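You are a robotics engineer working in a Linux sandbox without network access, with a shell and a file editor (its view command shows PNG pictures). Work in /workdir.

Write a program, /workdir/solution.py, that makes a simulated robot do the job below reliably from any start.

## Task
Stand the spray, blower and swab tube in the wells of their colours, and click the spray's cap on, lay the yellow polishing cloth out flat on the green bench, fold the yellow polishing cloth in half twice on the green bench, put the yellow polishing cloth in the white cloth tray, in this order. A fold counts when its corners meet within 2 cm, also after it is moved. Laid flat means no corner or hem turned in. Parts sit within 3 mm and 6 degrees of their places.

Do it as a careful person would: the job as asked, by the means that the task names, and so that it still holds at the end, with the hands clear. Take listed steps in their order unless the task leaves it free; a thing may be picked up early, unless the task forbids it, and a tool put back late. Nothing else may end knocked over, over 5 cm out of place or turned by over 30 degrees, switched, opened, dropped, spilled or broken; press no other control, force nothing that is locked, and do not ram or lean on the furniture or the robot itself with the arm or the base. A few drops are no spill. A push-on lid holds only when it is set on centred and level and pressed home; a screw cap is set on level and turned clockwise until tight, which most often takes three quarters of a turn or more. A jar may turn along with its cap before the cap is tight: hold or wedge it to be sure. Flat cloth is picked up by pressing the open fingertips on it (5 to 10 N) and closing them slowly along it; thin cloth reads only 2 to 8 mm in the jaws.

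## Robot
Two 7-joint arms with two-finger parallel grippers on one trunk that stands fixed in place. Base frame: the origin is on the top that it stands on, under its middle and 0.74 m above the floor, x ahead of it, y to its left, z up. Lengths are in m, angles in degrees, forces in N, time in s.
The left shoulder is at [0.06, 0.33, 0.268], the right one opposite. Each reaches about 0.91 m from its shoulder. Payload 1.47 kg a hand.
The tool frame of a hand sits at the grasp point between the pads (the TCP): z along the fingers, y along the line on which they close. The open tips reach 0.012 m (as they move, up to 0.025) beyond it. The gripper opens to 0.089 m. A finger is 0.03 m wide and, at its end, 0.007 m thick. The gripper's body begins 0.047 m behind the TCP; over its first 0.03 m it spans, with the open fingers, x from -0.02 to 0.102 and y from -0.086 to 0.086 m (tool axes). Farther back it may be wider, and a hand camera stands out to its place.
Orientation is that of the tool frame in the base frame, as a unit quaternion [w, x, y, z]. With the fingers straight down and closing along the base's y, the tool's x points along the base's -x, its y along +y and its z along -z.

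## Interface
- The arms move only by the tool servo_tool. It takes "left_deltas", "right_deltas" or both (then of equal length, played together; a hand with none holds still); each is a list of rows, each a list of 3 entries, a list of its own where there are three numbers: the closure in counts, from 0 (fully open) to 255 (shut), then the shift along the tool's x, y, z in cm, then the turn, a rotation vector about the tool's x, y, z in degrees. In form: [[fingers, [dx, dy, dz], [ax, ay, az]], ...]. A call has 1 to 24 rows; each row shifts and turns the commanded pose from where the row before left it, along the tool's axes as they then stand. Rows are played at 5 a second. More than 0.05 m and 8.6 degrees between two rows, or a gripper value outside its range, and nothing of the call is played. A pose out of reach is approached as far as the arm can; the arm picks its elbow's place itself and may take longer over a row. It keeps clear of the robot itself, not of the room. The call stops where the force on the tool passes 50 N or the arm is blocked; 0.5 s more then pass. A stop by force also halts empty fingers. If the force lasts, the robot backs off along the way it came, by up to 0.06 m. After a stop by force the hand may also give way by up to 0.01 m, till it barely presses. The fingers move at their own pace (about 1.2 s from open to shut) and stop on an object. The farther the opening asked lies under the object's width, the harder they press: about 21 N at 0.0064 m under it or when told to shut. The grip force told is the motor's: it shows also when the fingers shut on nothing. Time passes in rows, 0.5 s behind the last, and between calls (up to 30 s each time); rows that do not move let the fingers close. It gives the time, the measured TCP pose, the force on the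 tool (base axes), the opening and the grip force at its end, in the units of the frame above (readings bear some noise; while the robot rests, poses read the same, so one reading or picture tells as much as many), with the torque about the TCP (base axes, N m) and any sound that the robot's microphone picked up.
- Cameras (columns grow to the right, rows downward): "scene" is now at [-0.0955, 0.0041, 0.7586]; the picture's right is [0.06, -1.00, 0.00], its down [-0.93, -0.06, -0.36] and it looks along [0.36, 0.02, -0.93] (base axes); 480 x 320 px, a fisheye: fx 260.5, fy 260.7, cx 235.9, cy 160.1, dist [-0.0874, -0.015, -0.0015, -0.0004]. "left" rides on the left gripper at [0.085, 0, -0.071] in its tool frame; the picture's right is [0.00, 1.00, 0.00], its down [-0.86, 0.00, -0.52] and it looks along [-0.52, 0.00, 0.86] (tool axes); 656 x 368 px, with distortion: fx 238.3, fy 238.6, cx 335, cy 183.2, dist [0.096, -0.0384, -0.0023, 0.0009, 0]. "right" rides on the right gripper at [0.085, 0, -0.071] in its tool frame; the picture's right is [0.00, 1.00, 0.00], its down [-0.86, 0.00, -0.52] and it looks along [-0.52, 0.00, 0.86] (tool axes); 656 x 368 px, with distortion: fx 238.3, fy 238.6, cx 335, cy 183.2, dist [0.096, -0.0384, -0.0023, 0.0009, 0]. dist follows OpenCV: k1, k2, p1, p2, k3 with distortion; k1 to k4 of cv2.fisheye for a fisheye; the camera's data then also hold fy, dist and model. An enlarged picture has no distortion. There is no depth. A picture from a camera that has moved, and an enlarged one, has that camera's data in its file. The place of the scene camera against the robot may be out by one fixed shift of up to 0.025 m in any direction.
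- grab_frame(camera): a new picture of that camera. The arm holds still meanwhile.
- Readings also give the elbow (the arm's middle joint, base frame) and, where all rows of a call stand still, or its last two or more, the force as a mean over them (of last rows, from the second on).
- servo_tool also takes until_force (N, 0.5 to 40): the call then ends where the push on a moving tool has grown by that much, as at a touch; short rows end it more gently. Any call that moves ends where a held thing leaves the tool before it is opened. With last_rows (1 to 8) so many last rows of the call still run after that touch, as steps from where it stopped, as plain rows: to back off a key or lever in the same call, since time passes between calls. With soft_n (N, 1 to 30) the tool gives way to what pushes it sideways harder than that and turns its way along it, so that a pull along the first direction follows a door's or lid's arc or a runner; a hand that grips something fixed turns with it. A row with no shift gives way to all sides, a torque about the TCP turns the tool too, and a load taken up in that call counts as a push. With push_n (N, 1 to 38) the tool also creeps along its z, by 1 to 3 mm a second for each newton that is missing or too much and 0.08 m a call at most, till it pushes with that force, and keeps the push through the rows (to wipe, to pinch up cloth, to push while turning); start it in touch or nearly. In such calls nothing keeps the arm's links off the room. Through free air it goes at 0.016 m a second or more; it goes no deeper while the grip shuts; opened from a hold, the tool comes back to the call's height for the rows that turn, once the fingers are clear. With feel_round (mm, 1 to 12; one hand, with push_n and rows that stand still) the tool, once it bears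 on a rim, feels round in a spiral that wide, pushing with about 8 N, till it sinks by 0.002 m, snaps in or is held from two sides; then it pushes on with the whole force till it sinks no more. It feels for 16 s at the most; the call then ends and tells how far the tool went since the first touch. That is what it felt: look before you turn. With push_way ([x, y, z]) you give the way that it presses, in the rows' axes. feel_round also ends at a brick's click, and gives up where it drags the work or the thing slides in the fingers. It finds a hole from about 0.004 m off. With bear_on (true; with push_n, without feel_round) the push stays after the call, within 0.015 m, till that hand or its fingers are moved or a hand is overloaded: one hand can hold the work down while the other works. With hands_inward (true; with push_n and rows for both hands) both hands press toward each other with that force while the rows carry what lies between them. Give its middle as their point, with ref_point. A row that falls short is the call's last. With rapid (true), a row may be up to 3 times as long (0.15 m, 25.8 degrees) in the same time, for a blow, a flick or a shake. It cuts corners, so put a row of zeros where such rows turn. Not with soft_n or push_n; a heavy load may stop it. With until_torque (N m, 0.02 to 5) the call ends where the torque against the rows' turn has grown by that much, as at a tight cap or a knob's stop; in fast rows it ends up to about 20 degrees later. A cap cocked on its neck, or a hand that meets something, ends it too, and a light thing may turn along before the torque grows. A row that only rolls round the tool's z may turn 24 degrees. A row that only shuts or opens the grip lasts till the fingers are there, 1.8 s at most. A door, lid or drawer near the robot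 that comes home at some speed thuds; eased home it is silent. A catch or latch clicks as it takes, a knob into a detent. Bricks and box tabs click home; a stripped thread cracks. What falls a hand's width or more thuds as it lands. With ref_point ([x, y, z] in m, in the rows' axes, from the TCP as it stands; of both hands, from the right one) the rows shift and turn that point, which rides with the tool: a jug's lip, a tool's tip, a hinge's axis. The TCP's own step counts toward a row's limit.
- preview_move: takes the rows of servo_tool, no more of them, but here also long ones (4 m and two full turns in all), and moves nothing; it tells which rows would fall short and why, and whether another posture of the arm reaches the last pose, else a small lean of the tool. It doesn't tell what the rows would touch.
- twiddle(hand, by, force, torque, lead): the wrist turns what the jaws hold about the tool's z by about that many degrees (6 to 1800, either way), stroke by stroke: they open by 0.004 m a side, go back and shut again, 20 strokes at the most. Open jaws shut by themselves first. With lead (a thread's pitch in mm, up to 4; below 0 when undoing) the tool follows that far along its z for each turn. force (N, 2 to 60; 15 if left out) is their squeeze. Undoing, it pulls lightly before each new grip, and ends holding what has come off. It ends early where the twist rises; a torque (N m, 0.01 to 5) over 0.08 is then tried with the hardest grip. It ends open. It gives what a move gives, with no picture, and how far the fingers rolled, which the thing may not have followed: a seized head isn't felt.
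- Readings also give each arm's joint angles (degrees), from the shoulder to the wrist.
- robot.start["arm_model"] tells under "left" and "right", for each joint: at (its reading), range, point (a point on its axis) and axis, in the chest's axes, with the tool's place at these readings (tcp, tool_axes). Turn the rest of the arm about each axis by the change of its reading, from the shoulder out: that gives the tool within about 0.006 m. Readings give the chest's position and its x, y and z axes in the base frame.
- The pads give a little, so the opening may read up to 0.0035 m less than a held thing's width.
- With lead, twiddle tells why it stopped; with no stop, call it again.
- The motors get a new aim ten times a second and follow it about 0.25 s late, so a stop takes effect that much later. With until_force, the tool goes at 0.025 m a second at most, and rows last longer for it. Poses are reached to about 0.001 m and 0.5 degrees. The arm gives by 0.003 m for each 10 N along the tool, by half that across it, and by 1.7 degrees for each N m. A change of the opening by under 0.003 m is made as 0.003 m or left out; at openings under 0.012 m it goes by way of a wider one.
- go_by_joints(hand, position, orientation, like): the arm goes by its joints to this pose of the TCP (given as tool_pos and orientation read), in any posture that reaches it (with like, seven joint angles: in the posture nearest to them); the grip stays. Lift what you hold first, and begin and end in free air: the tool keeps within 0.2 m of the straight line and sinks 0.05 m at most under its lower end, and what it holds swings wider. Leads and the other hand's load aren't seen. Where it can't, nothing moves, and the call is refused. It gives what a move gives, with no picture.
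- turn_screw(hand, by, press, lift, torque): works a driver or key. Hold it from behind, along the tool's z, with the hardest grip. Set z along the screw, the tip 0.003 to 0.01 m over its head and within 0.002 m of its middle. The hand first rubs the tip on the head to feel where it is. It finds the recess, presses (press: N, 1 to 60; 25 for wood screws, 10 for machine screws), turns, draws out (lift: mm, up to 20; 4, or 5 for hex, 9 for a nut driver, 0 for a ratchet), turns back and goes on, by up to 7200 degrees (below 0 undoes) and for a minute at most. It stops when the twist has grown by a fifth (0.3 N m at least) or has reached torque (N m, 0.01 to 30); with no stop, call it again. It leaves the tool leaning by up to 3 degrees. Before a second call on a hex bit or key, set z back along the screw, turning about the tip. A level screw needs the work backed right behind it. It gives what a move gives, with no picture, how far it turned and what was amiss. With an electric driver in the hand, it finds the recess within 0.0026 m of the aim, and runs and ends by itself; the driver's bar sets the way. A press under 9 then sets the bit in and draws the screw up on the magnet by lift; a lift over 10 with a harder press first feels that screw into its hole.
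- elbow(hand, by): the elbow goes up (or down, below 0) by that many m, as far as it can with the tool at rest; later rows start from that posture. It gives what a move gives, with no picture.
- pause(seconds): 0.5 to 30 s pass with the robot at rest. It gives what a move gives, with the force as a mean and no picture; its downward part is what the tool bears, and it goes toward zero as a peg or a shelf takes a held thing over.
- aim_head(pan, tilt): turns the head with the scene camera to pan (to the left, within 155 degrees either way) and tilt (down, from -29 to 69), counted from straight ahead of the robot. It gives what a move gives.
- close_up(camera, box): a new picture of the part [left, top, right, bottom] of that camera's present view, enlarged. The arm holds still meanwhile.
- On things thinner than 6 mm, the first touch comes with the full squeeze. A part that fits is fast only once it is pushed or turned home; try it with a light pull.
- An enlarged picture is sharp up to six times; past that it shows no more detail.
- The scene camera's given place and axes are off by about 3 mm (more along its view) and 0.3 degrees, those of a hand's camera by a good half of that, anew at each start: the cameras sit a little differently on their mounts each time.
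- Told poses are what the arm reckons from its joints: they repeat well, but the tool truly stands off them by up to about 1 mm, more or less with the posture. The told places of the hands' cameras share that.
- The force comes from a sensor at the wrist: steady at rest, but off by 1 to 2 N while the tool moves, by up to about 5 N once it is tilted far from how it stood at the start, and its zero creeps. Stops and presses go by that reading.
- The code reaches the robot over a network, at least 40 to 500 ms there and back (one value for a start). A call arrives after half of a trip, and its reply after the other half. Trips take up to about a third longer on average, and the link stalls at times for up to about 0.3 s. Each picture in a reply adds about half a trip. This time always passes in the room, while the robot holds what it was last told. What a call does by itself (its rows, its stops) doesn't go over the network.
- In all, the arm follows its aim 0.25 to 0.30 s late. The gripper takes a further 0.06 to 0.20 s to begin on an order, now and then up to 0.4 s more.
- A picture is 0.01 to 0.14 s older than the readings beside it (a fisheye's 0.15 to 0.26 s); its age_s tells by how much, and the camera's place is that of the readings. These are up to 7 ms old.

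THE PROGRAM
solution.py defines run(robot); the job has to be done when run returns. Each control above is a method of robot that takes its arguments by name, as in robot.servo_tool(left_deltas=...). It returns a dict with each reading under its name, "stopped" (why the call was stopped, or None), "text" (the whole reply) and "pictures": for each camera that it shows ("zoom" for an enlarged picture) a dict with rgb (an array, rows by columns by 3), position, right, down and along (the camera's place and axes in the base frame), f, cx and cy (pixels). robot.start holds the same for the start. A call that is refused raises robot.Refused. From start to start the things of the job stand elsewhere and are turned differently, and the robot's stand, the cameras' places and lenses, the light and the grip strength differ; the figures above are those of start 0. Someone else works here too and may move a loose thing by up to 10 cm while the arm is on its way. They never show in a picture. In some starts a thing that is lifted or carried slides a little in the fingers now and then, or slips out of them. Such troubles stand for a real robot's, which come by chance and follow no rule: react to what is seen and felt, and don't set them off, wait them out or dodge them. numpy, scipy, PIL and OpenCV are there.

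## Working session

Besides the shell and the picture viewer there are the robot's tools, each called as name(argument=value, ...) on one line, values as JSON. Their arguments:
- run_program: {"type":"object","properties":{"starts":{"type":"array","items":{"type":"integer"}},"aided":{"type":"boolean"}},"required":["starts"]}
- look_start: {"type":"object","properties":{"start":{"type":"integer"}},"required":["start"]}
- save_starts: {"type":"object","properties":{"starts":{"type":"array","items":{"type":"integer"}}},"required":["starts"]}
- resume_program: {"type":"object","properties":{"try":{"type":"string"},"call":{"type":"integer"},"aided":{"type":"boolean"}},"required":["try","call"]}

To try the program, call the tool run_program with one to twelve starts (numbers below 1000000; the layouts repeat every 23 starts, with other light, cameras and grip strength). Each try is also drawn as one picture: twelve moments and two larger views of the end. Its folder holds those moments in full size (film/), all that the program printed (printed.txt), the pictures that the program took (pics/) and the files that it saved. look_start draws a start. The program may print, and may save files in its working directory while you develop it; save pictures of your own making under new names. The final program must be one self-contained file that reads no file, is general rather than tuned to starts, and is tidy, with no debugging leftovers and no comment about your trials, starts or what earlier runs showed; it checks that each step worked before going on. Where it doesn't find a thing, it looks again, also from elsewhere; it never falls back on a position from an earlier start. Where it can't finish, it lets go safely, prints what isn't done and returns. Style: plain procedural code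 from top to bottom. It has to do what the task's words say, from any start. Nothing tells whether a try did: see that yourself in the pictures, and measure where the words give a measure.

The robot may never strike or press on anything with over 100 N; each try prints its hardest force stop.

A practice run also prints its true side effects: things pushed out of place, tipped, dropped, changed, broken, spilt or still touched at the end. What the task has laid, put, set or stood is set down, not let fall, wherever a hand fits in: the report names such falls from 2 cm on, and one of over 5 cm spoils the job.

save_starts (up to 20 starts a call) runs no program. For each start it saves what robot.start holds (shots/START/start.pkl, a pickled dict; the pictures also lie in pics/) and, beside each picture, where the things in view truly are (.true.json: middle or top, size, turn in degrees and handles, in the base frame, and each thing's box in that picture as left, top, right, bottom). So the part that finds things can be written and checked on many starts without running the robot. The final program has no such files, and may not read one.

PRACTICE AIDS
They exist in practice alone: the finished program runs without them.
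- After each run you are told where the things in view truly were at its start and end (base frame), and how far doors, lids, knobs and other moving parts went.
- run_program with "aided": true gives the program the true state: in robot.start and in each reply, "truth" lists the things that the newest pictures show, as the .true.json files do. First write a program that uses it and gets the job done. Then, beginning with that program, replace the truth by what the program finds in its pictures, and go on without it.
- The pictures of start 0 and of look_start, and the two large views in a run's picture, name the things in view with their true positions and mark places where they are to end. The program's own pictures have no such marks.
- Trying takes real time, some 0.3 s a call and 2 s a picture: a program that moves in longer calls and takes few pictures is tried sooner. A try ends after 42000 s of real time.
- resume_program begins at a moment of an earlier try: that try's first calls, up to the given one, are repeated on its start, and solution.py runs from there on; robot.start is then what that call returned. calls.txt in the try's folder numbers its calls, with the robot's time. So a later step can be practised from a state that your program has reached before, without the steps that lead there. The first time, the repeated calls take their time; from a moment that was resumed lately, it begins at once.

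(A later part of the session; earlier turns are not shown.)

```bash
cd /workdir; cat src/c_bench.py
```

```text
# ---------------------------------------------------------------- the things on the bench

# Each thing is round: its coloured bands and its bulk are lists of (height, radius). The middle of the pads
# takes it at "grip" (height, thickness) where it stands, else at "waist". A thing's place is a pair (foot, axis).
THINGS = {
    "spray": dict(colour="pale", radius=0.017, height=0.11, grip=(0.068, 0.0335), waist=(0.062, 0.0335), bands=[
        ("blue", [(0, 0.0168), (0.0145, 0.0168)]), ("blue", [(0.0563, 0.0173), (0.079, 0.0168), (0.086, 0.008)])],
        bulk=[(0.086, 0.017), (0.116, 0.0135)], mark=("navy", 0.064)),
    "blower": dict(colour="red", radius=0.023, height=0.125, grip=(0.081, 0.014), waist=(0.03, 0.046), bands=[
        ("red", [(0, 0.023), (0.0432, 0.023), (0.075, 0.007)]), ("dark", [(0.077, 0.0073), (0.124, 0.002)])],
        bulk=[(0.055, 0.023), (0.075, 0.016), (0.125, 0.007)], mark=("red", 0.01)),
    "swab tube": dict(colour="green", radius=0.0145, height=0.09, grip=(0.07, 0.029), waist=(0.055, 0.028), bands=[
        ("green", [(0, 0.0138), (0.0325, 0.0138)]), ("green", [(0.07, 0.0138), (0.08, 0.0145), (0.09, 0.0145)])],
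        bulk=[(0.09, 0.015)], mark=("green", 0.026)),
    "cap": dict(colour="navy", radius=0.0135, height=0.03, grip=(0.024, 0.0266), waist=(0.024, 0.0266), bands=[
        ("navy", [(0, 0.0133), (0.0285, 0.0133)])],
        bulk=[(0.03, 0.0135)], mark=("navy", 0.015))}
WELL_OF = {"spray": "blue", "blower": "red", "swab tube": "green"}
WELL_RADIUS = {"green": 0.0187, "red": 0.0278, "blue": 0.0217}
WELL_FLOOR, WELL_RIM = 0.005, 0.0335
TRAY_HALF, TRAY_FLOOR, TRAY_RIM = vec(0.12, 0.10, 0), 0.004, 0.025
CIRCLE = np.array([heading(angle)[:2] for angle in range(0, 360, 12)])


def round_parts(bands, foot, axis=UP):
    a = unit(cross(axis, [0.3, 0.5, 0.01]))
    ring = CIRCLE @ [a, cross(axis, a)]
    return [(colour, np.vstack([foot + height * axis + radius * ring for height, radius in profile]))
            for colour, profile in bands]


def thing_parts(name, foot, axis=UP):
    return round_parts(THINGS[name]["bands"], foot, axis)


def thing_points(name, place):
    return np.vstack([points for _, points in thing_parts(name, *place)])


def thing_spheres(name, place):
    """Spheres (x, y, z, radius) along a thing's axis that make up its bulk."""
    thing = THINGS[name]
    heights = np.arange(0.008, thing["height"], 0.012)
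    radii = [next(radius for top, radius in thing["bulk"] if top >= height) for height in heights]
    return [(*(place[0] + max(height, 0.7 * radius) * place[1]), radius) for height, radius in zip(heights, radii)]


def well_parts(colour, middle):
    radius = WELL_RADIUS[colour]
    return round_parts([(colour, [(WELL_FLOOR, radius), (WELL_RIM, radius)])], at_height(middle, 0))


def tray_parts(x, y, yaw):
    corners = vec(*itertools.product((-1, 1), (-1, 1), (0,))) * TRAY_HALF @ turn(UP, yaw).T + [x, y, 0]
    return [("white", np.vstack([corners + 0.002 * UP, corners + TRAY_RIM * UP]))]


def in_work_area(point):
    return WALL_X < point[0] < 0.75 and abs(point[1]) < 0.6


def find_wells(picture):
    """The middles of the rack's wells by colour, or None: three rings in a close row."""
    rings = {colour: [] for colour in WELL_RADIUS}
    for colour, found in rings.items():
        for pixel in blobs(picture, colour):
            guess = point_under(picture, pixel, 0.02)
            if in_work_area(guess):
                found.append(fit(picture, lambda v: well_parts(colour, v), guess[:2], [0.008] * 2))
    for trio in sorted(itertools.product(*rings.values()), key=lambda trio: -sum(score for score, _ in trio)):
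        gaps = sorted(norm(a[1] - b[1]) for a, b in itertools.combinations(trio, 2))
        if min(score for score, _ in trio) > 0.5 and gaps[1] < 0.075 and gaps[0] + gaps[1] - gaps[2] < 0.003:
            return {colour: at_height(middle, WELL_FLOOR) for colour, (_, middle) in zip(rings, trio)}
    return None


def find_tray(picture):
    """The tray's (x, y, yaw), or None."""
    fits = [fit(picture, lambda v: tray_parts(*v), [*guess[:2], yaw], [0.02, 0.02, 8])
            for guess in (point_under(picture, pixel, 0.015) for pixel in blobs(picture, "white", 3000))
            if in_work_area(guess) for yaw in (0, 45, 90, 135)]
    score, place = max(fits, key=lambda found: found[0], default=(0, None))
    return place if score > 0.55 and in_view(picture, tray_parts(*place)[0][1]).all() else None


def without_others(picture, name):
    """A picture without the wells and the other things whose colour could be taken for this one's."""
    parts = [part for colour, middle in state["wells"].items() for part in well_parts(colour, middle)]
    if name == "cap" and "spray" in state["things"]:
        parts += thing_parts("spray", *state["things"]["spray"])
    return blank(picture, parts)


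def floor_at(point):
    """The height of what a loose thing rests on there."""
    x, y, yaw = state["tray"]
    if any(norm((point - middle)[:2]) < 0.03 for middle in state["wells"].values()):
        return WELL_FLOOR
    inside = np.all(np.abs((point - [x, y, 0]) @ turn(UP, yaw))[:2] < TRAY_HALF[:2])
    return TRAY_FLOOR if inside else 0.0


def fit_standing(picture, name, guess, reach=0.008):
    z = floor_at(guess)
    score, found = fit(picture, lambda v: thing_parts(name, at_height(v, z)), guess[:2], [reach] * 2)
    return score, (at_height(found, z), UP)


def fit_lying(picture, name, middle, yaw, reach=0.008):
    thing = THINGS[name]

    def place(v):
        centre = at_height(v, floor_at(middle) + thing["radius"])
        return centre - heading(v[2]) * thing["height"] / 2, heading(v[2])
    score, found = fit(picture, lambda v: thing_parts(name, *place(v)), [*middle[:2], yaw], [reach, reach, 15])
    (foot, axis), (colour, height) = place(found), thing["mark"]
    mark = foot + height * axis + thing["radius"] * unit(cross(cross(axis, picture["position"] - foot), axis))
    return score * (0.7 + 0.3 * sample(picture["colour"][colour], project(picture, [[mark]]))[0, 0]), (foot, axis)


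def find_thing(picture, name):
    """The score and the place of a loose thing's best match in a picture, standing or lying."""
    thing, picture = THINGS[name], without_others(picture, name)
    spots = [(pixel, (profile[0][0] + profile[-1][0]) / 2)
             for pixel in blobs(picture, thing["colour"]) for _, profile in thing["bands"]]
    guesses = [point_under(picture, pixel, height) for pixel, height in spots]
    fits = [fit_standing(picture, name, guess) for guess in guesses if in_work_area(guess)]
    best = max(fits, key=lambda found: found[0], default=(0, None))
    if best[0] < 0.6:
        guesses = [(point_under(picture, pixel, thing["radius"]) + heading(yaw) * (thing["height"] / 2 - height), yaw)
                   for pixel, height in spots for yaw in range(0, 360, 20)]
        guesses = [(middle, yaw) for middle, yaw in guesses if in_work_area(middle)]
        guesses.sort(key=lambda guess: -contrast(picture, thing_parts(
            name, guess[0] - heading(guess[1]) * thing["height"] / 2, heading(guess[1])), 4))
        fits = [fit_lying(picture, name, *guess) for guess in guesses[:4]]
        foot, axis = max(fits, key=lambda found: found[0], default=(0, (np.zeros(3), UP)))[1]
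        fits += [fit_lying(picture, name, foot + share * thing["height"] * axis, yaw_of(-axis)) for share in (0.3, 0.5)]
        best = max([best] + [(score - 0.08, place) for score, place in fits], key=lambda found: found[0])
    return best


def end_for_end(name, place):
    return place[0] + THINGS[name]["height"] * place[1], -place[1]


def as_known(name, place):
    """The cap looks the same either way round from afar, so it keeps the way that is known of it."""
    known = state["things"].get(name, place)
    return end_for_end(name, place) if name == "cap" and place[1] @ known[1] < 0 else place


def spot_things(picture):
    """Notes the place of each loose thing that a picture shows, and returns their names."""
    seen = []
    for name in THINGS:
        if name not in state["done"]:
            score, place = find_thing(picture, name)
            cut_off = name in state["things"] and not in_view(picture, thing_points(name, state["things"][name])).all()
            if score > (0.6 if cut_off else 0.3):
                state["things"][name] = as_known(name, place)
                seen.append(name)
    return seen


def lookouts():
    return [("right", (vec(0.40, -0.27, 0.33), downward(90, 20))), ("right", (vec(0.38, -0.20, 0.26), downward(0, -10))),
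            ("right", (vec(0.52, -0.36, 0.28), downward(-5, 5))), ("right", (vec(0.29, -0.14, 0.26), downward(50, -12))),
            ("right", (vec(0.30, -0.52, 0.26), downward(-50, -15))), ("right", (vec(0.45, -0.02, 0.33), downward(20, 15))),
            ("left", (vec(0.42, 0.20, 0.36), downward(0, 15))), ("left", (vec(0.29, 0.14, 0.26), downward(-50, -12)))]


def parking(hand):
    return vec(0.36, 0.52 * SIDE[hand], 0.27), downward(30 * SIDE[hand], -5)


def raise_elbows(hands):
    """Brings up elbows that have drifted aside, lest they swing back to the wall."""
    for hand in hands:
        if abs(reading(hand, "joint angles")[2]) > 12:
            command("elbow", hand=hand, by=0.1)


def rise(hand):
    """Takes a hand up to travel height."""
    pose = pose_of(hand)
    if pose[0][2] < TRAVEL_Z - 0.01:
        raise_elbows([hand])
        glide(*({hand: step} for step in approach(hand, pose)[2::-1]))


def send_alone(hand, pose):
    """Takes an empty hand to a pose in free air, with the other hand out of its way."""
    other = HANDS[hand == "left"]
    if pose_of(other)[0][1] * SIDE[other] < 0.4:
        rise(other)
        swing(other, parking(other))
    rise(hand)
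    swing(hand, pose)


def look_from(hand, pose):
    """Takes a picture from a pose, and notes where it shows the bench's top."""
    state["opening"][hand] = OPEN
    send_alone(hand, pose)
    if reading(hand, "width") < OPEN - 0.003:
        set_opening([hand], OPEN)
    if hand not in state["mount"]:
        calibrate_camera(hand)
    picture = photograph(hand)
    state["bench"] = state["bench"] | (sample(picture["colour"]["bench"], project(picture, bench_grid(0.005))) > 0.5)
    return picture


def survey_bench():
    """Looks from one place after another until the rack, the tray and the loose things are found."""
    pictures = []
    for lookout in lookouts():
        pictures.append(look_from(*lookout))
        state["wells"] = state["wells"] or find_wells(pictures[-1])
        if state["tray"] is None:
            state["tray"] = find_tray(pictures[-1])
        while pictures and state["wells"] and state["tray"] is not None:
            spot_things(pictures.pop(0))
        if len(state["things"]) == len(THINGS):
            break
    if pictures:
        raise Trouble("the rack or the tray was not found")
    bearing = yaw_of(state["wells"]["red"] - shoulder("right"))
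    over = at_height(state["wells"]["red"], TRAVEL_Z) + 0.1 * heading(bearing), downward(bearing, -15)
    picture = look_from("right", unfolded("right", over))
    rings = [points for colour, middle in state["wells"].items() for _, points in well_parts(colour, middle)]
    state["wells"] = find_wells(close_up("right", rings, 20)) or find_wells(picture) or state["wells"]


def search_for(name):
    for lookout in lookouts():
        if name in spot_things(look_from(*lookout)):
            return
    raise Trouble(f"the {name} was not found")


def bench_posts(but=None):
    """Upright cylinders (x, y, radius, top) that cover what stands on the bench."""
    posts = robot_posts() + [(*middle[:2], WELL_RADIUS[colour], WELL_RIM) for colour, middle in state["wells"].items()]
    x, y, yaw = state["tray"]
    rim = [TRAY_HALF * [a, b, 0] for a in np.linspace(-1, 1, 21) for b in np.linspace(-1, 1, 17)
           if 1 in (abs(a), abs(b))]
    posts += [(*(turn(UP, yaw) @ point + [x, y, 0])[:2], 0.003, TRAY_RIM) for point in rim]
    for name, (foot, axis) in state["things"].items():
        if name != but and axis[2] > 0.5:
            posts += [(*foot[:2], radius, foot[2] + top) for top, radius in THINGS[name]["bulk"]]
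        elif name != but:
            posts += [(x, y, radius, z + radius) for x, y, z, radius in thing_spheres(name, (foot, axis))]
    return np.array(posts)
```

```bash
cd /workdir; cat src/d_items.py src/z_main.py
```

```text
# ---------------------------------------------------------------- standing things in the rack

PAD = 0.01             # from the TCP to the middle of the pads
CAP_SEAT = 0.086       # the height of the cap's foot on the spray
HOVER = 0.035          # how high a carried thing passes over its goal


def clearance(hand, poses, width, posts, load=()):
    """The least gap on the way through poses, below 0 where it is out of easy reach.

    load is a list of spheres (x, y, z, radius) in the tool frame."""
    least, before = 1.0, None
    way = [between(a, b, share) for a, b in zip(poses, poses[1:])
           for share in np.arange(0, 1, 1 / (1 + int(max(norm(b[0] - a[0]) / 0.025, turn_between(a, b) / 12))))]
    for pose in poses[-1:] + way[::-1]:
        easy = posture(hand, pose)
        if easy is None or least <= 0 or (before is not None and np.abs(easy[0] - before).max() > 45):
            return -1.0
        spheres = hand_spheres(pose, width)
        carried = [(*(pose[0] + pose[1] @ sphere[:3]), sphere[3]) for sphere in load]
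        least = min(least, gap_to_posts(np.vstack([spheres, *carried]), posts),
                    (spheres[:, 2] - spheres[:, 3] + 0.015 * (spheres[:, 3] < 0.01)).min(),
                    gap_to_posts(vec([*easy[2], 0.055]), robot_posts()))
        before = easy[0]
    return least


def grip_of(name, place):
    return THINGS[name]["grip" if place[1][2] > 0.5 else "waist"]


def yaws_for(place):
    """The hand's yaws that suit a standing or a lying thing."""
    return range(-180, 180, 15) if abs(place[1][2]) > 0.5 else [yaw_of(place[1]), yaw_of(-place[1])]


def grip_pose(name, place, yaw, tilt):
    axes = downward(yaw, tilt)
    pads = place[0] + grip_of(name, place)[0] * place[1]
    if name == "blower" and place[1][2] > 0.5:
        return pads - FINGER_REACH * axes[:, 2], axes  # the tips alone bear on its tapering nozzle
    lowest = 0.0165 * np.cos(np.radians(tilt)) + 0.015 * abs(np.sin(np.radians(tilt)))
    pads[2] = max(pads[2], floor_at(pads) + lowest + 0.002)
    return pads - PAD * axes[:, 2], axes


def in_tool(pose, place):
    return (place[0] - pose[0]) @ pose[1], place[1] @ pose[1]


def set_pose(held, place, yaw):
    """The hand's pose that puts a held thing (its place in the tool frame) in a place."""
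    tilt = np.arctan2(held[1][0], -held[1][2]) - np.arctan2(place[1] @ heading(yaw), place[1][2])
    axes = downward(yaw, np.degrees(tilt))
    return place[0] - axes @ held[0], axes


def home_of(name):
    if name == "cap":
        return state["things"]["spray"][0] + CAP_SEAT * UP, UP
    return state["wells"][WELL_OF[name]], UP


def spare_spots(posts):
    """Free spots on the bench, the handiest first."""
    room = cv2.distanceTransform(np.uint8(state["bench"]), cv2.DIST_L2, 5) * 0.005
    spots = bench_grid(0.005)[::6, ::6][room[::6, ::6] > 0.04]
    gaps = [min(gap_to_posts(vec([*spot, 0]), posts), 0.09) for spot in spots]
    order = np.argsort([abs(norm((spot - shoulder("right"))[:2]) - 0.48) + 0.2 * abs(spot[1] + 0.25) - 4 * gap
                        for spot, gap in zip(spots, gaps)])
    return [spots[k] for k in order if gaps[k] > 0.04]


def carry_route(hand, name, grip, goal, held, width, posts):
    """The lowest clear way from a grip to a pose just over the goal's rim, or None."""
    foot = goal[0] + goal[1] @ held[0]
    rim = WELL_FLOOR + THINGS["spray"]["height"] if foot[2] > CAP_SEAT else WELL_RIM
    over = shifted(goal, max(rim + HOVER - foot[2], HOVER) * UP)
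    lifted = shifted(grip, 0.03 * UP)
    for lift, radius in itertools.product((0.0, 0.025, 0.05, 0.09, 0.12), (0.25, 0.3, 0.36)):
        z = goal[0][2] - foot[2] + WELL_RIM + HOVER + lift
        first, last = raised(lifted, z), raised(over, z)
        middle = raised(between(first, last, 0.5), last[0][2] - 0.03)
        route = [lifted, unfolded(hand, first, radius - 0.03), unfolded(hand, middle, radius),
                 unfolded(hand, last, min(radius, 0.27)), over]
        if clearance(hand, route[1:], width, posts, thing_spheres(name, held)) > 0.008 \
                and clearance(hand, route[:2], width, posts, thing_spheres(name, held)) > 0.003:
            return route
    return None


def plan_transfer(hand, name, goals, slack):
    """The easiest way to take a thing to one of some places, or None. The jaws open by slack more than it needs."""
    place, posts = state["things"][name], bench_posts(but=name)
    width = grip_of(name, place)[1]
    choices = []

    def cost(pose, opening):
        gap = clearance(hand, approach(hand, pose), opening, posts)
        if gap < 0.003:
            return np.inf
        joints = posture(hand, pose)[0]
        return max(0.02 - gap, 0) / 0.008 + (joints[4] / 60) ** 2 + (joints[6] / 130) ** 2 + ramp(joints[3], 160, 177)

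    for tilt in (0, -10, -20, -30, -40, -48, 12) if place[1][2] > 0.5 else (0, -20, -30, -36, 30, 45, 55, 62):
        puts, pairs = {}, []
        for yaw in yaws_for(place):
            grip = grip_pose(name, place, yaw, tilt)
            held, first = in_tool(grip, place), cost(grip, width + slack)
            kind = tuple(np.round(held[1], 2))
            if first < np.inf and kind not in puts:
                puts[kind] = [(cost(set_pose(held, goal, to), width + 0.014), goal, to)
                              for goal in goals for to in yaws_for(goal)]
            pairs += [(abs(tilt) / 25 + first + second + abs(wrap(yaw - to)) / 180, yaw, tilt, goal, to)
                      for second, goal, to in puts.get(kind, []) if first + second < np.inf]
        choices += sorted(pairs, key=lambda pair: pair[0])[:12]
    for _, yaw, tilt, goal, to in sorted(choices, key=lambda choice: choice[0]):
        grip = grip_pose(name, place, yaw, tilt)
        held = in_tool(grip, place)
        if carry_route(hand, name, grip, set_pose(held, goal, to), held, width, posts):
            return dict(hand=hand, yaw=yaw, tilt=tilt, goal=goal, goal_yaw=to, opening=width + slack)
    return None


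def handy_lies(name, spots, posts):
    """Ways to lay a thing on these spots, such that a slanted grip can then stand it up."""
    thing, places = THINGS[name], []
    for spot, aside in itertools.product(spots, (0, -25, 25)):
        yaw = yaw_of(spot - shoulder("right")) + aside
        place = spot + heading(yaw) * thing["height"] / 2 + thing["radius"] * UP, -heading(yaw)
        if clearance("right", approach("right", grip_pose(name, place, yaw, 55)), 0.075, posts) > 0.006:
            places.append(place)
    return places[:18:3]


def choose_transfer(name):
    """Plans the way home for a thing; failing that, to stand it on a spare spot or to lay it there more handily."""
    standing, posts = state["things"][name][1][2] > 0.5, bench_posts(but=name)
    spots = spare_spots(posts)
    upright = [(spot, UP) for spot in spots[:24:4]]
    aims = ([home_of(name)], upright) if standing else (upright, handy_lies(name, spots[:40], posts))
    for hand, slack, goals in itertools.product(HANDS[::-1], (0.026, 0.01), aims):
        plan = plan_transfer(hand, name, goals, slack)
        if plan:
            return dict(plan, home=standing and goals is not upright)
    raise Trouble(f"there is no room to grip the {name}")


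def refine_place(hand, name, place):
    """A thing's place as an enlarged picture shows it, or None if it is not there."""
    picture = without_others(close_up(hand, thing_points(name, place)), name)
    if abs(place[1][2]) > 0.5:
        score, found = fit_standing(picture, name, place[0], 0.003)
    else:
        score, found = fit_lying(picture, name, place[0] + place[1] * THINGS[name]["height"] / 2, yaw_of(place[1]), 0.003)
    found = as_known(name, found)
    return found if score > 0.3 and norm(found[0] - place[0]) < 0.008 else None


def pick_up(name, plan):
    """Grips a thing, looking at it again on the way. Returns the grip's pose, or None if the thing is not as planned."""
    hand, place = plan["hand"], state["things"][name]
    width = grip_of(name, place)[1]
    way = approach(hand, grip_pose(name, place, plan["yaw"], plan["tilt"]))
    send_alone(hand, way[0])
    if hand not in state["mount"]:
        look_from(hand, way[0])
    state["opening"][hand] = plan["opening"]
    for pose in way[:2]:
        move({hand: pose})
        spot_things(photograph(hand))
        now = state["things"][name]
        if (norm(now[0] - place[0]) > 0.012 or now[1] @ place[1] < 0.98
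                or clearance(hand, way, plan["opening"], bench_posts(but=name)) < 0):
            return None
    place = refine_place(hand, name, now)
    if place is None:
        del state["things"][name]
        return None
    yaw = min(yaws_for(place), key=lambda yaw: abs(wrap(yaw - plan["yaw"])))
    state["things"][name], way = place, approach(hand, grip_pose(name, place, yaw, plan["tilt"]))
    move({hand: way[2]}, step=0.02)
    if glide({hand: way[3]}, step=0.005, until_force=5):
        return None
    set_opening([hand], 0)
    return way[3] if abs(reading(hand, "width") - width) < 0.007 else None


def press_down(hand, force, **options):
    play({hand: [pose_of(hand)] * 6}, push_n=force, push_way=(-UP @ pose_of(hand)[1]).tolist(), **options)


def lower_to(hand, pose):
    """Lowers the held thing till it touches. Returns how far over the pose that was."""
    if not glide({hand: shifted(pose, 0.006 * UP)}, step=0.005, until_force=4):
        glide({hand: shifted(pose, -0.004 * UP)}, step=0.0015, until_force=4)
    return pose_of(hand)[0][2] - pose[0][2]


def carry(hand, route):
    """Takes the held thing through a route. Returns whether that went well."""
    return not (glide({hand: route[0]}, step=0.015) or glide(*({hand: pose} for pose in route[1:]), step=0.025))


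def line_up(hand, goal, parts):
    """Looks at the well or the spray that lies under the held thing, and moves over it. Returns by how far it was off."""
    picture = close_up(hand, np.vstack([points for _, points in parts]))
    score, off = fit(picture, lambda v: [(colour, points + [*v, 0]) for colour, points in parts], [0, 0], [0.002] * 2)
    off = at_height(off, 0) * (score > 0.2 and norm(off) < 0.004)
    move({hand: raised(shifted(goal, off), pose_of(hand)[0][2])})
    return off


def insert(hand, name, goal, feel):
    """Lowers the held thing into its well, feeling for the way in if told to. Returns whether it went in."""
    goal = shifted(goal, line_up(hand, goal, well_parts(WELL_OF[name], home_of(name)[0])))
    short = lower_to(hand, goal)
    if short > 0.024 and feel:
        press_down(hand, 8, feel_round=6)
    elif 0.006 < short < 0.024:
        lower_to(hand, goal)
    return pose_of(hand)[0][2] - goal[0][2] < 0.02


def set_cap_on(hand, goal, feel):
    """Sets the held cap on the spray, and presses as hard as the grip allows. Returns whether it went on."""
    foot = state["things"]["spray"][0]
    off = line_up(hand, goal, thing_parts("spray", foot))
    goal, state["things"]["spray"] = shifted(goal, off), (foot + off, UP)
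    state["heard"] = ""
    if lower_to(hand, goal) > 0.019 and feel:
        press_down(hand, 8, feel_round=4)
    for force in (10, 20):
        if not state["heard"] and pose_of(hand)[0][2] - goal[0][2] < 0.019:
            press_down(hand, force, bear_on=True)
    return pose_of(hand)[0][2] - goal[0][2] < 0.009 or bool(state["heard"])


def click_cap(hand):
    """Presses on the cap with shut fingertips, unless it has clicked already."""
    axes = pose_of(hand)[1]
    tip = vec(-0.014 * np.clip(10 * axes[2, 0], -1, 1), 0, FINGER_REACH)
    for _ in range(2):
        if not state["heard"]:
            touch = home_of("cap")[0] + THINGS["cap"]["height"] * UP - axes @ tip, axes
            set_opening([hand], 0)
            move({hand: shifted(touch, 0.02 * UP)}, step=0.02)
            lower_to(hand, touch)
            for force in (24, 38, 38):
                if not state["heard"]:
                    press_down(hand, force, bear_on=True)
            move({hand: approach(hand, touch)[1]}, step=0.02)
    if not state["heard"]:
        state["doubts"].append("the cap was pressed on, but no click was heard")


def transfer(name, plan, feel):
    """Takes a thing to the place of a plan, else back to where it was. Returns whether it got there."""
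    hand, grip = plan["hand"], pick_up(name, plan)
    place, route = state["things"].get(name), None
    if grip:
        held, width = in_tool(grip, place), grip_of(name, place)[1]
        goal = set_pose(held, plan["goal"], plan["goal_yaw"])
        route = carry_route(hand, name, grip, goal, held, width, bench_posts(but=name))
    if route is None:
        set_opening([hand], max(reading(hand, "width") + 0.014, state["opening"][hand], 0.04))
        return False
    there = carry(hand, route)
    if there and plan["home"]:
        there = set_cap_on(hand, goal, feel) if name == "cap" else insert(hand, name, goal, feel)
    elif there:
        lower_to(hand, goal)
    if reading(hand, "width") < 0.002:
        del state["things"][name]
        return False
    if not there:
        here = pose_of(hand)[0]
        done = min(range(len(route)), key=lambda k: norm(route[k][0] - here))
        if carry(hand, [shifted(pose, 0.01 * UP) for pose in route[done::-1]]):
            lower_to(hand, grip)
    set_opening([hand], width + 0.014)
    state["things"][name] = plan["goal"] if there else place
    return there


def is_home(hand, name):
    """Whether a thing's upper band is seen where it is when the thing stands in its place."""
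    home = home_of(name)
    picture = close_up(hand, thing_points(name, home), 25)
    score, found = fit(picture, lambda v: thing_parts(name, home[0] + [*v, 0])[-1:], [0, 0], [0.002] * 2)
    return score > 0.28 and norm(found) < 0.008


def put_home(name):
    for attempt in range(10):
        if name not in state["things"]:
            command("pause", seconds=2)
            search_for(name)
        plan = choose_transfer(name)
        hand = plan["hand"]
        if transfer(name, plan, feel=attempt % 3 == 2):
            move(*({hand: pose} for pose in approach(hand, pose_of(hand))[2:0:-1]))
            if plan["home"] and is_home(hand, name):
                if name == "cap":
                    click_cap(hand)
                state["done"].append(name)
                return
            if plan["home"] or name not in spot_things(photograph(hand)):
                del state["things"][name]
    raise Trouble(f"the {name} could not be put in its place")


# ---------------------------------------------------------------- the job

def let_go_safely():
    """Sets down whatever the hands hold."""
    for hand in HANDS:
        if state["opening"][hand] == 0 and reading(hand, "width") > 0.009:
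            position, axes = pose_of(hand)
            glide({hand: (at_height(position, FINGER_REACH), axes)}, step=0.005, until_force=4)
            set_opening([hand], min(reading(hand, "width") + 0.014, OPEN))
    holding = [hand for hand in HANDS if state["opening"][hand] == 0 and has_cloth([hand])]
    if holding:
        set_down(holding)


def attempt(step, *arguments):
    """Runs a step. Returns what went wrong, or None."""
    try:
        step(*arguments)
        return None
    except Trouble as trouble:
        if step is not let_go_safely:
            attempt(let_go_safely)
        return str(trouble)


def do_cloth():
    fold_lengthwise(spread_cloth())
    fold_crosswise(check_fold(2))
    look_at_tray()
    stow_cloth(check_fold(4))
    check_stowed()


def clear_hand(hand):
    rise(hand)
    swing(hand, parking(hand))


def run(robot):
    state.update(robot=robot, pose={}, mount={}, bench_colour={}, things={}, done=[], wells=None, tray=None,
                 bench=False, heard="", doubts=[], opening=dict.fromkeys(HANDS, OPEN))
    take_readings(robot.start)
    undone = {"the job": attempt(survey_bench)}
    if not undone["the job"]:
        for name in 2 * list(THINGS):
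            if name not in state["done"] and (name != "cap" or "spray" in state["done"]):
                undone[f"putting the {name} in its place"] = attempt(put_home, name)
        if "spray" not in state["done"]:
            undone["putting the cap in its place"] = "the spray is not in its well"
        for state["attempts"] in range(4, -1, -1):
            undone["folding and stowing the cloth"] = attempt(do_cloth)
            if not undone["folding and stowing the cloth"]:
                break
    for hand in HANDS:
        undone[f"taking the {hand} hand clear"] = attempt(clear_hand, hand)
    for step, reason in undone.items():
        if reason:
            print(f"Not done: {step}, as {reason}.")
    for doubt in state["doubts"]:
        print(f"Not sure: {doubt}.")
```

```bash
cd /workdir; cat src/e_cloth.py
```

```text
# ---------------------------------------------------------------- seeing the cloth

CLOTH = (0.29, 0.37)   # its short and its long side
THICKNESS = 0.001
CELL = 0.002           # the spacing of the points of its outline


def free_area():
    """The limits (near, far, right, left) of the bench's clear part, beside the tray and the rack."""
    top = cv2.morphologyEx(np.uint8(state["bench"]), cv2.MORPH_OPEN, np.ones((7, 7)))
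    grid = bench_grid(0.005)
    beside = max(tray_parts(*state["tray"])[0][1][:, 1].max(), *(well[1] + 0.035 for well in state["wells"].values()))
    return 0.13, grid[top.sum(1) > 20, 0, 0].max(), beside, grid[0, top.sum(0) > 20, 1].max()


def cloth_outline(picture, z=0.003):
    """Evenly spaced points around the cloth, counterclockwise, or None."""
    grid = bench_grid(CELL)
    _, far, _, left = free_area()
    yellow = sample(picture["colour"]["yellow"], project(picture, grid + z * UP)) > 0.45
    yellow &= (grid[..., 0] < far + 0.05) & (grid[..., 1] < left + 0.01) & (grid[..., 1] > state["tray"][1] - 0.2)
    borders, _ = cv2.findContours(cv2.morphologyEx(np.uint8(yellow), cv2.MORPH_OPEN, np.ones((3, 3))),
                                  cv2.RETR_EXTERNAL, cv2.CHAIN_APPROX_NONE)
    border = max(borders, key=cv2.contourArea, default=None)
    if border is None or cv2.contourArea(border) * CELL**2 < 0.006:
        return None
    points = ndimage.gaussian_filter1d(grid[border[:, 0, 1], border[:, 0, 0]], 1, axis=0, mode="wrap")
    points = points if area_of(points) > 0 else points[::-1]
    way = np.cumsum(norm(points - np.roll(points, 1, 0)))
    return np.transpose([np.interp(np.arange(0, way[-1], CELL), way, values, period=way[-1]) for values in points.T])


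def area_of(points):
    return np.cross(points, np.roll(points, -1, 0))[:, 2].sum() / 2


def share_open(points):
    return area_of(points) / np.prod(CLOTH)


def look_at_cloth(*first):
    """The cloth's outline as seen from above; first are lookouts to try before the usual ones."""
    for hand, pose in first + (("left", (vec(0.48, 0.16, 0.42), downward(0, 5))),
                               ("right", (vec(0.40, -0.12, 0.40), downward(60, 15))),
                               ("left", (vec(0.42, 0.10, 0.30), downward(-30, -15)))):
        points = cloth_outline(look_from(hand, pose))
        if points is not None:
            sharper = cloth_outline(close_up(hand, points, 20))
            return points if sharper is None else sharper
    raise Trouble("the cloth was not found")


def corner_near(picture, guess, u, v, z=0.003):
    """The corner within 4 cm of a guess whose hems run off along u and v, or None."""
    steps = np.arange(-0.04, 0.1, 0.001)
    grid = at_height(guess, z) + steps[:, None, None] * u + steps[:, None] * v
    yellow, bench = (sample(picture["colour"][name], project(picture, grid)) for name in ("yellow", "bench"))
    bench = np.maximum(bench, grid[..., 0] > free_area()[1])
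    borders = [np.maximum(np.gradient(yellow, axis=axis), 0) * ndimage.maximum_filter(bench, 11) for axis in (0, 1)]
    runs = [np.cumsum(ndimage.gaussian_filter1d(border, 2, axis), 1 - axis) for axis, border in enumerate(borders)]
    hems = np.array([runs[0][:80, 50:130] - runs[0][:80, 5:85], runs[1][50:130, :80] - runs[1][5:85, :80]])
    best = np.unravel_index(np.argmax(np.sqrt(np.maximum(hems, 0)).sum(0)), (80, 80))
    return at_height(grid[best], 0) if hems[:, best[0], best[1]].min() > 1.2 else None


def line_through(points):
    """The middle and the direction of a run of points, and how far they stray from that line."""
    middle = points.mean(0)
    way = np.linalg.svd(points - middle, full_matrices=False)[2][0]
    return middle, way * np.sign(way @ (points[-1] - points[0])), np.std((points - middle) @ cross(UP, way))


def find_tips(points):
    """The jutting spots of an outline, each with the ways of its two edges and how much it is like a true corner."""
    ahead, behind = np.roll(points, -8, 0) - points, points - np.roll(points, 8, 0)
    bend = np.degrees(np.arctan2(np.cross(behind, ahead)[:, 2], (behind * ahead).sum(1)))
    tips = []
    for index in np.flatnonzero((bend > 35) & (bend == ndimage.maximum_filter1d(bend, 19, mode="wrap"))):
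        (_, onward, stray_a), (_, back, stray_b) = (
            line_through(points.take(index + way * np.arange(3, 19), 0, mode="wrap")) for way in (1, -1))
        angle = angle_about(UP, onward, back) % 360
        worth = (ramp(-abs(angle - 88), -50, -12) * (0.4 + 0.6 * ramp(bend[index], 45, 75))
                 * (0.5 + 0.5 * ramp(-max(stray_a, stray_b), -0.002, -0.0006)))
        tips.append(dict(index=index, point=points[index], onward=onward, back=back, angle=angle, worth=worth))
    return tips


def fit_rectangle(points):
    """The corners of the four-sided figure whose sides follow the outline best, counterclockwise."""
    corners = np.c_[cv2.boxPoints(cv2.minAreaRect(np.float32(points[:, :2]))), np.zeros(4)]
    corners = corners if area_of(corners) > 0 else corners[::-1]
    sides = []
    for a, b in zip(corners, np.roll(corners, -1, 0)):
        along, inward = (points - a) @ (b - a) / norm(b - a) ** 2, (points - a) @ cross(UP, unit(b - a))
        run = points[(np.abs(along - 0.5) < 0.42) & (inward < 0.045)]
        if len(run) < 10:
            return corners
        sides.append(line_through(run[np.argsort(run @ (b - a))]))
    return np.array([a + u * cross(b - a, v)[2] / cross(u, v)[2]
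                     for (a, u, _), (b, v, _) in zip(sides[-1:] + sides, sides)])


def shape_of(points):
    """The corners of the outline's rectangle, its sides' lengths, and how far the outline strays from it."""
    corners = fit_rectangle(points)
    polygon = np.float32(corners[:, :2])
    stray = max(abs(cv2.pointPolygonTest(polygon, point[:2].tolist(), True)) for point in points)
    missing = max(norm(points - corner).min() for corner in corners)
    return corners, norm(np.roll(corners, -1, 0) - corners), max(stray, missing)


def unevenness(points, sides=CLOTH):
    """How far an outline is from a rectangle with these sides."""
    _, found, stray = shape_of(points)
    return max(stray, np.abs(np.sort(found) - np.repeat(sides, 2)).max())


def hems_of(corners):
    """The sides of a rectangle, each as a pair of tips."""
    tips = [dict(point=corners[k], onward=unit(corners[k - 3] - corners[k]), back=unit(corners[k - 1] - corners[k]))
            for k in range(4)]
    return list(zip(tips, tips[1:] + tips))


# ---------------------------------------------------------------- holding the cloth

PINCH = 0.036          # the opening with which flat cloth is pinched
OFF_HEM = 0.044        # how far inside a hem the inner finger stands then, so that the outer one bears on the hem
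OFF_TIP = 0.037        # how far from a corner a hem is pinched to spread the cloth
OFF_CORNER = 0.025     # and to fold it
LOWER_LAG = 0.21       # how far the lower hem trails the hands when half of the cloth has been laid


def tips_of(hand):
    return pose_of(hand)[0] + FINGER_REACH * pose_of(hand)[1][:, 2]


def tips_at(point, axes):
    """The pose in which the shut fingertips are over a point, their lowest edge at its height."""
    return point - FINGER_REACH * axes[:, 2] + (0.015 * abs(axes[2, 0]) + 0.007 * abs(axes[2, 1])) * UP, axes


def pinned(tip, axes, width, toward):
    """The pose in which one fingertip is at a point, and the other lies width away on the side of toward."""
    return tip - finger_reach(width) * axes[:, 2] + width / 2 * np.sign(axes[:, 1] @ toward) * axes[:, 1], axes


def leaning(hand, tips, yaw):
    """The pose with the fingertips at a point, the fingers as nearly straight down as the arm's reach allows."""
    out = at_height(tips - shoulder(hand), 0)
    reach = np.clip(norm(out), 0.235 + 0.42 * tips[2], 0.07 + np.sqrt(0.615**2 - tips[2] ** 2))
    lean = np.degrees(np.arcsin(np.clip((reach - norm(out)) / 0.247, -0.9, 0.9)))
    return tips_at(tips, turn(cross(UP, unit(out)), lean) @ downward(yaw))


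def arm_spheres(hand, pose):
    _, elbow, wrist = posture(hand, pose)
    links = np.vstack([np.linspace(shoulder(hand), elbow, 4), np.linspace(elbow, wrist, 6)])
    return np.vstack([hand_spheres(pose, PINCH), np.c_[links, np.full(len(links), 0.055)]])


def is_clear(waypoints):
    """Whether the hands can go through waypoints in easy postures, clear of each other and of the bench's things."""
    posts = bench_posts()
    if any(clearance(hand, [point[hand] for point in waypoints], PINCH, posts) < 0.004 for hand in waypoints[0]):
        return False
    for point in waypoints if len(waypoints[0]) == 2 else []:
        a, b = (arm_spheres(hand, point[hand]) for hand in HANDS)
        if (norm(a[:, None, :3] - b[:, :3]) - a[:, None, 3] - b[:, 3]).min() < 0.012:
            return False
    return True


def poses_at(grips, middle, yaw, half):
    """The poses of hands that hold the cloth on a line; grips tells each hand's end of it and its own turn from it."""
    return {hand: leaning(hand, middle + end * half * heading(yaw), yaw + own) for hand, (end, own) in grips.items()}


def through(grips, stations):
    """Waypoints through stations (middle, yaw, half), close enough together to follow their curve."""
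    waypoints = []
    for a, b in zip(stations, stations[1:]):
        swept = wrap(b[1] - a[1])
        count = 1 + int(max(norm(b[0] - a[0]) / 0.07, abs(swept) / 15))
        waypoints += [poses_at(grips, a[0] + share * (b[0] - a[0]), a[1] + share * swept, a[2] + share * (b[2] - a[2]))
                      for share in np.arange(count) / count]
    return waypoints + [poses_at(grips, *stations[-1])]


def landing(hem, way):
    """The points through which the fingertips bring a held hem down on a point, facing the yaw way."""
    profile = ((0.03, 0.04), (-0.005, 0.022), (-0.004, 0.013), (0, 0.005))
    return [hem - (OFF_HEM + behind) * heading(way) + z * UP for behind, z in profile]


def laying(grips, half, way, length, hem):
    """The waypoints that draw hanging cloth along the yaw way till its held hem lies at a point, or None.

    Its lower edge is first swept flat over the bench, lest it roll under."""
    near, _, right, _ = free_area()
    hang = length - OFF_HEM
    for run_up in (0.1, 0.07, 0.04, 0.01, -0.02):
        profile = ((run_up + 0.04, hang + 0.022), (run_up + 0.02, hang + 0.005), (0.2 * run_up - 0.03, hang - 0.04))
        points = [hem - (length + behind) * heading(way) + z * UP for behind, z in profile] + landing(hem, way)
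        waypoints = through(grips, [(point, way + 90, half) for point in points])
        if points[0][0] > near + 0.02 and points[0][1] > right + half and is_clear(waypoints):
            return waypoints
    return None


def lower_hem():
    """The middle of the place for the lower hem: along x, up to the far edge, where the left hand can get under it."""
    _, far, right, _ = free_area()
    return vec(far - 0.018 - CLOTH[1] / 2, max(right + 0.08, far - 0.555), 0)


def laying_half(grips, half, way, back):
    """The waypoints that sweep the lower half of the hanging cloth onto the bench, underside up, and then turn back
    over it through the points back; or None."""
    hang = CLOTH[0] - OFF_HEM
    profile = ((-0.08, hang + 0.02), (0.075, hang - 0.03), (LOWER_LAG, 0.09))
    points = [lower_hem() - ahead * heading(way) + z * UP for ahead, z in profile] + back
    waypoints = through(grips, [(point, way + 90, half) for point in points])
    return waypoints if is_clear(waypoints) else None


def lifting(grips, middle, yaw, half, hung, way):
    """The waypoints that lift a held edge to the point hung, turned to face along the yaw way."""
    return through(grips, [(at_height(middle, 0.3 * hung[2]), yaw, half),
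                           (at_height(middle, min(hung[2], 0.24)), yaw, half), (hung, way + 90, half)])


def plan_hold(spots, way, hung, lay, halves=()):
    """How hands can pinch their spots, hang the cloth at the point hung and lay it down facing the yaw way, or None.

    A spot is (point, way of the held edge, end of that edge); lay(grips, half, way) plans the laying."""
    (first, edge, _), (last, _, _) = (pick(spots.values(), key=lambda spot: spot[2]) for pick in (min, max))
    middle, yaw, half = (first + last) / 2, yaw_of(last - first if len(spots) == 2 else edge), norm(last - first) / 2
    for turns in itertools.product((0, 180), repeat=len(spots)):
        grips = {hand: (spots[hand][2], own) for hand, own in zip(spots, turns)}
        poses = {hand: pinned(point + 0.003 * UP, downward(yaw_of(edge) + grips[hand][1]), PINCH, cross(edge, UP))
                 for hand, (point, edge, _) in spots.items()}
        lift = lifting(grips, middle, yaw, half, hung, way)
        if is_clear([poses] + lift) and all(lay(grips, max(half, wide), way) for wide in halves or [half]):
            return dict(spots=spots, poses=poses, grips=grips, lift=lift, hung=hung, half=half, way=way, lay=lay)
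    return None


def first_plan(plans):
    plan = next(filter(None, plans), None)
    if plan is None:
        raise Trouble("there is no room to take the cloth")
    return plan


def has_cloth(hands):
    return all(reading(hand, "width") > THICKNESS for hand in hands)


def aloft(hand, pose):
    return leaning(hand, at_height(pose[0], TRAVEL_Z - 0.02), yaw_of(pose[1][:, 0]))


def hover_over(poses):
    """Brings the hands to travel height over these poses."""
    for count, hand in enumerate(sorted(poses)):
        (swing if count else send_alone)(hand, aloft(hand, poses[hand]))


def touch_down(hand, pose):
    """Brings the shut fingertips down to a pose."""
    hover_over({hand: pose})
    state["opening"][hand] = 0
    move({hand: shifted(pose, 0.03 * UP)})
    glide({hand: pose}, step=0.007)


def pinch(hand, point, out, yaw, width=PINCH):
    """Pins the cloth at a point with one finger, and sweeps the other up to it from the side of out.

    Returns whether it has taken cloth."""
    def pose(opening, z):
        return pinned(at_height(point, z), downward(yaw), opening, out)
    state["opening"][hand] = width
    move({hand: pose(width, 0.04)}, step=0.03)
    set_opening([hand], width)
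    glide({hand: pose(width, 0.012)}, {hand: pose(width, 0.003)}, step=0.007)
    play({hand: [pose_of(hand)] * 4}, push_n=7, bear_on=True)
    z, openings = pose_of(hand)[0][2] - pose(width, 0)[0][2], np.r_[np.linspace(width, 0.012, 9), [0] * 4]
    play({hand: [pose(opening, z) for opening in openings]}, openings, push_n=7)
    if reading(hand, "width") > 1.8 * THICKNESS:
        return True
    let_go([hand], out)
    return False


def draw(waypoints, step=0.025):
    """Carries the cloth through waypoints, and makes sure that the hands still have it."""
    raise_elbows(waypoints[0])
    move(*waypoints, step=step)
    if not has_cloth(waypoints[0]):
        raise Trouble("the cloth slipped from the fingers")


def inward(hand, hands):
    """The way from a hand to the middle of these hands."""
    return unit(at_height(np.mean([tips_of(other) for other in hands], 0) - tips_of(hand), 0))


def let_go(hands, way, opening=PINCH + 0.003):
    """Draws the leading fingers away; where the hands are level and low, pressed down so that they smooth the pinch out.

    Then lifts the hands a little, nearer together lest the cloth cling to them."""
    widths = np.r_[[0] * 3, np.linspace(0.012, opening, 9), [opening] * 2]
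    for hand in hands:
        tips, axes = tips_of(hand), pose_of(hand)[1]
        press = dict(push_n=5) if tips[2] < 0.01 and abs(axes[2, 1]) < 0.02 else {}
        play({hand: [shifted(pinned(tips, axes, width, way), (not press) * width * abs(axes[2, 1]) * UP)
                     for width in widths]}, widths, **press)
    glide({hand: shifted(pose_of(hand), 0.005 * UP) for hand in hands},
          {hand: shifted(pose_of(hand), 0.012 * inward(hand, hands) + 0.035 * UP) for hand in hands}, step=0.01)


def lift_off(hands):
    """Takes the empty hands up to travel height, and feels whether the cloth still ties them together."""
    for _ in range(3):
        set_opening(hands, 0.05)
        raise_elbows(hands)
        closer = {hand: 0.015 * inward(hand, hands) for hand in hands}
        glide({hand: aloft(hand, shifted(pose_of(hand), closer[hand])) for hand in hands})
        if len(hands) == 1 or not glide({hand: shifted(pose_of(hand), -3 * closer[hand]) for hand in hands},
                                        step=0.01, until_force=5):
            return
        glide({hand: shifted(pose_of(hand), 3 * closer[hand] - 0.12 * UP) for hand in hands}, step=0.02)
    raise Trouble("the cloth clings to the fingers")


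def set_down(hands):
    """Lowers whatever cloth the hands still hold to the bench, and lets go."""
    near, far, right, left = free_area()
    holding = [hand for hand in hands if has_cloth([hand]) and state["opening"][hand] == 0]
    if holding:
        middle = np.mean([tips_of(hand) for hand in holding], 0)
        shift = np.clip(middle, (near + 0.2, right + 0.1, 0.012), (far - 0.15, left - 0.2, 0.012)) - middle
        shift *= 1 if middle[2] > 0.05 else UP
        glide({hand: leaning(hand, tips_of(hand) + shift + 0.01 * inward(hand, holding), yaw_of(pose_of(hand)[1][:, 0]))
               for hand in holding}, step=0.03)
    let_go(hands, np.zeros(3))
    lift_off(hands)


def stretch(grips, middle, yaw, half):
    """Draws the hands apart till the cloth between them is taut. Returns half their distance."""
    apart = [poses_at(grips, middle, yaw, wider) for wider in np.linspace(half, 0.235, 8)]
    if not glide(*apart, step=0.01, until_force=2.5):
        raise Trouble("the cloth slipped from the fingers")
    return norm(tips_of("left") - tips_of("right")) / 2


# ---------------------------------------------------------------- spreading the cloth

def corner_pinch(tip, end, inset=OFF_TIP):
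    """Where to pinch a tip at the first (-1) or the last (1) end of a hem, and that hem's counterclockwise way."""
    hem = tip["onward"] if end < 0 else -tip["back"]
    return tip["point"] - end * inset * hem + OFF_HEM * cross(UP, hem), hem, end


def rank_pairs(points, released):
    """Pairs of tips in counterclockwise order, with first those most likely to be the two ends of one hem."""
    ranked = []
    for a, b in itertools.permutations(find_tips(points), 2):
        chord = b["point"] - a["point"]
        run = points.take(range(a["index"], b["index"] + len(points) * (b["index"] < a["index"])), 0, mode="wrap")
        if norm(chord) > 0.23 and len(run) < 0.56 * len(points):
            straight = ramp(-np.abs((run - a["point"]) @ cross(UP, unit(chord))).max(), -0.06, -0.015)
            side = max(ramp(-abs(norm(chord) - length + 0.008), -0.05, -0.015) for length in CLOTH)
            again = sum(any(norm(tip["point"] - spot) < 0.09 for spot in released) for tip in (a, b))
            ranked.append((a["worth"] + b["worth"] + side * (0.4 + 0.6 * straight) + 2 * min(norm(chord), 0.42)
                           - (0, 0.2, 0.9 if share_open(points) > 0.65 else np.inf)[again], a, b))
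    ranked.sort(key=lambda pair: -pair[0])
    return [(a, b) for worth, a, b in ranked if worth > max(1.3, ranked[0][0] - 0.7)]


def spreading(grips, half, way):
    """The waypoints that lay the whole cloth down along the yaw way, or None."""
    _, far, right, left = free_area()
    width = 2 * (half + OFF_TIP)
    length = np.interp(width, (0.1, 0.3, 0.35, 0.4, 0.46), (0.43, CLOTH[1], CLOTH[0], CLOTH[0], 0.24))
    middle = vec(far - 0.03 - (max(width, 0.32) if way % 180 else length) / 2, (right + left) / 2 - 0.01, 0)
    return laying(grips, half, way, length, middle + length / 2 * heading(way))


def spread_plans(points, released, afresh):
    """Ways to take the cloth, the best first: by two tips, else by one, which draws it out for the next round.

    With afresh, cloth that is still doubled is taken by one tip. It is always laid down with the outer fingers
    leading, so that its hem is not left turned in."""
    _, _, right, left = free_area()
    hung = vec(0.4, (right + left) / 2 - 0.04, 0.34)
    pairs = [] if afresh and share_open(points) < 0.65 else rank_pairs(points, released)
    for a, b in pairs + (hems_of(fit_rectangle(points)) if share_open(points) > 0.8 else []):
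        options = [({"right": corner_pinch(a, -1), "left": corner_pinch(b, 1)}, 0),
                   ({"left": corner_pinch(a, -1), "right": corner_pinch(b, 1)}, 180)]
        for spots, way in options[::1 if a["point"][1] < b["point"][1] else -1]:
            yield plan_hold(spots, way, hung, spreading, [side / 2 - OFF_TIP for side in CLOTH])
    tips = sorted(find_tips(points), key=lambda tip: -tip["worth"] - 4 * norm(tip["point"] - points.mean(0)))
    for (hand, way), tip, end in itertools.product((("left", 90), ("right", 0), ("right", -90)), tips, (-1, 1)):
        yield plan_hold({hand: corner_pinch(tip, end)}, way, hung + 0.1 * UP, spreading)


def long_hem_plans(points, inset, lay):
    """Ways to take the flat cloth by both ends of a long hem, and to hang it over the place for the lower hem."""
    hems = sorted(hems_of(fit_rectangle(points)), key=lambda hem: -norm(hem[0]["point"] - hem[1]["point"]))[:2]
    hems.sort(key=lambda hem: -hem[0]["onward"] @ [1, -1, 0])
    for (a, b), (first, last) in itertools.product(hems, (HANDS, HANDS[::-1])):
        spots = {first: corner_pinch(a, -1, inset), last: corner_pinch(b, 1, inset)}
        yield plan_hold(spots, -90, lower_hem() + [0, -0.05, CLOTH[0]], lay)


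def turning_over(grips, half, way):
    """The waypoints that lay the lower half underside up and leave its hem bare, to be taken next; or None."""
    return laying_half(grips, half, way, landing(lower_hem() - 0.1 * heading(way), way))


def hang_and_lay(plan):
    """Carries out a plan to take the cloth up and lay it down. Returns where the hands let it go."""
    grips, way, half = plan["grips"], plan["way"], plan["half"]
    hover_over(plan["poses"])
    for hand, (point, hem, _) in plan["spots"].items():
        out, yaw = cross(hem, UP), yaw_of(hem) + grips[hand][1]
        if not (pinch(hand, point, out, yaw) or pinch(hand, point + 0.008 * out, out, yaw, PINCH + 0.006)):
            raise Trouble("the fingers missed the cloth")
    draw(plan["lift"])
    half = half and stretch(grips, plan["hung"], way + 90, half)
    draw(first_plan(plan["lay"](grips, half + more, way) for more in (0, 0.002, 0.004)))
    released = [at_height(tips_of(hand), 0) for hand in grips]
    let_go(grips, heading(way))
    lift_off(grips)
    return released


def shortfall(corner):
    """How far the cloth falls short of a corner, seen from straight above: from aside, a curl would hide it."""
    for hand, aside in itertools.product(HANDS, (0, 50, -50, 100, -100, 150, -150)):
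        axes = downward(yaw_of(corner - shoulder(hand)) + aside, 10)
        pose = corner + 0.34 * UP - axes @ state["mount"]["right"]["position"], axes
        if posture(hand, pose) and np.allclose(unfolded(hand, pose)[0], pose[0]):
            look_from(hand, pose)
            points = cloth_outline(close_up(hand, corner + np.c_[0.1 * CIRCLE, 0 * CIRCLE[:, 0]]))
            if points is not None:
                return norm(points - corner).min()
    raise Trouble("a corner of the cloth could not be seen")


def stroke_out(tip, short):
    """Pins the cloth inside a dog-ear with one finger, and strokes it open with the other; so it is if it lies on top."""
    out, depth = -unit(tip["onward"] + tip["back"]), min(2 * short + 0.018, 0.07)
    for hand, own in itertools.product(HANDS, (90, -90)):
        pose = tips_at(tip["point"] - depth * out + 0.004 * UP, downward(yaw_of(out) + own))
        if is_clear([{hand: shifted(pose, depth * out)}, {hand: pose}, {hand: aloft(hand, pose)}]):
            touch_down(hand, pose)
            let_go([hand], out, depth + 0.004)
            return


def smooth_corner(tip, limit):
    """Strokes a corner out if it is turned in. Returns whether it lies flat now."""
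    for _ in range(2):
        short = shortfall(tip["point"])
        if short < limit:
            return True
        stroke_out(tip, short)
    return shortfall(tip["point"]) < limit


def spread_cloth():
    """Lays the cloth out flat, and turns it over where something stays turned under. Returns its outline."""
    released, near_misses = [], 0
    for count in range(20):
        points, turn_over = look_at_cloth(), False
        if unevenness(points) < 0.03:
            leeway = 0.001 * min(near_misses, 4)
            smooth = all([smooth_corner(tip, 0.009 + leeway / 2) for tip, _ in hems_of(fit_rectangle(points))])
            points = look_at_cloth()
            if smooth and unevenness(points) < 0.012 + leeway:
                return points
            near_misses += 1
            turn_over = not smooth or near_misses % 4 == 0
        plan = first_plan(itertools.chain(long_hem_plans(points, OFF_TIP, turning_over) if turn_over else [],
                                          spread_plans(points, released, afresh=count % 7 == 6)))
        try:
            released = hang_and_lay(plan)
        except Trouble:
            released = [point for point, _, _ in plan["spots"].values()]
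            set_down(plan["grips"])
    raise Trouble("the cloth could not be laid out flat")
```

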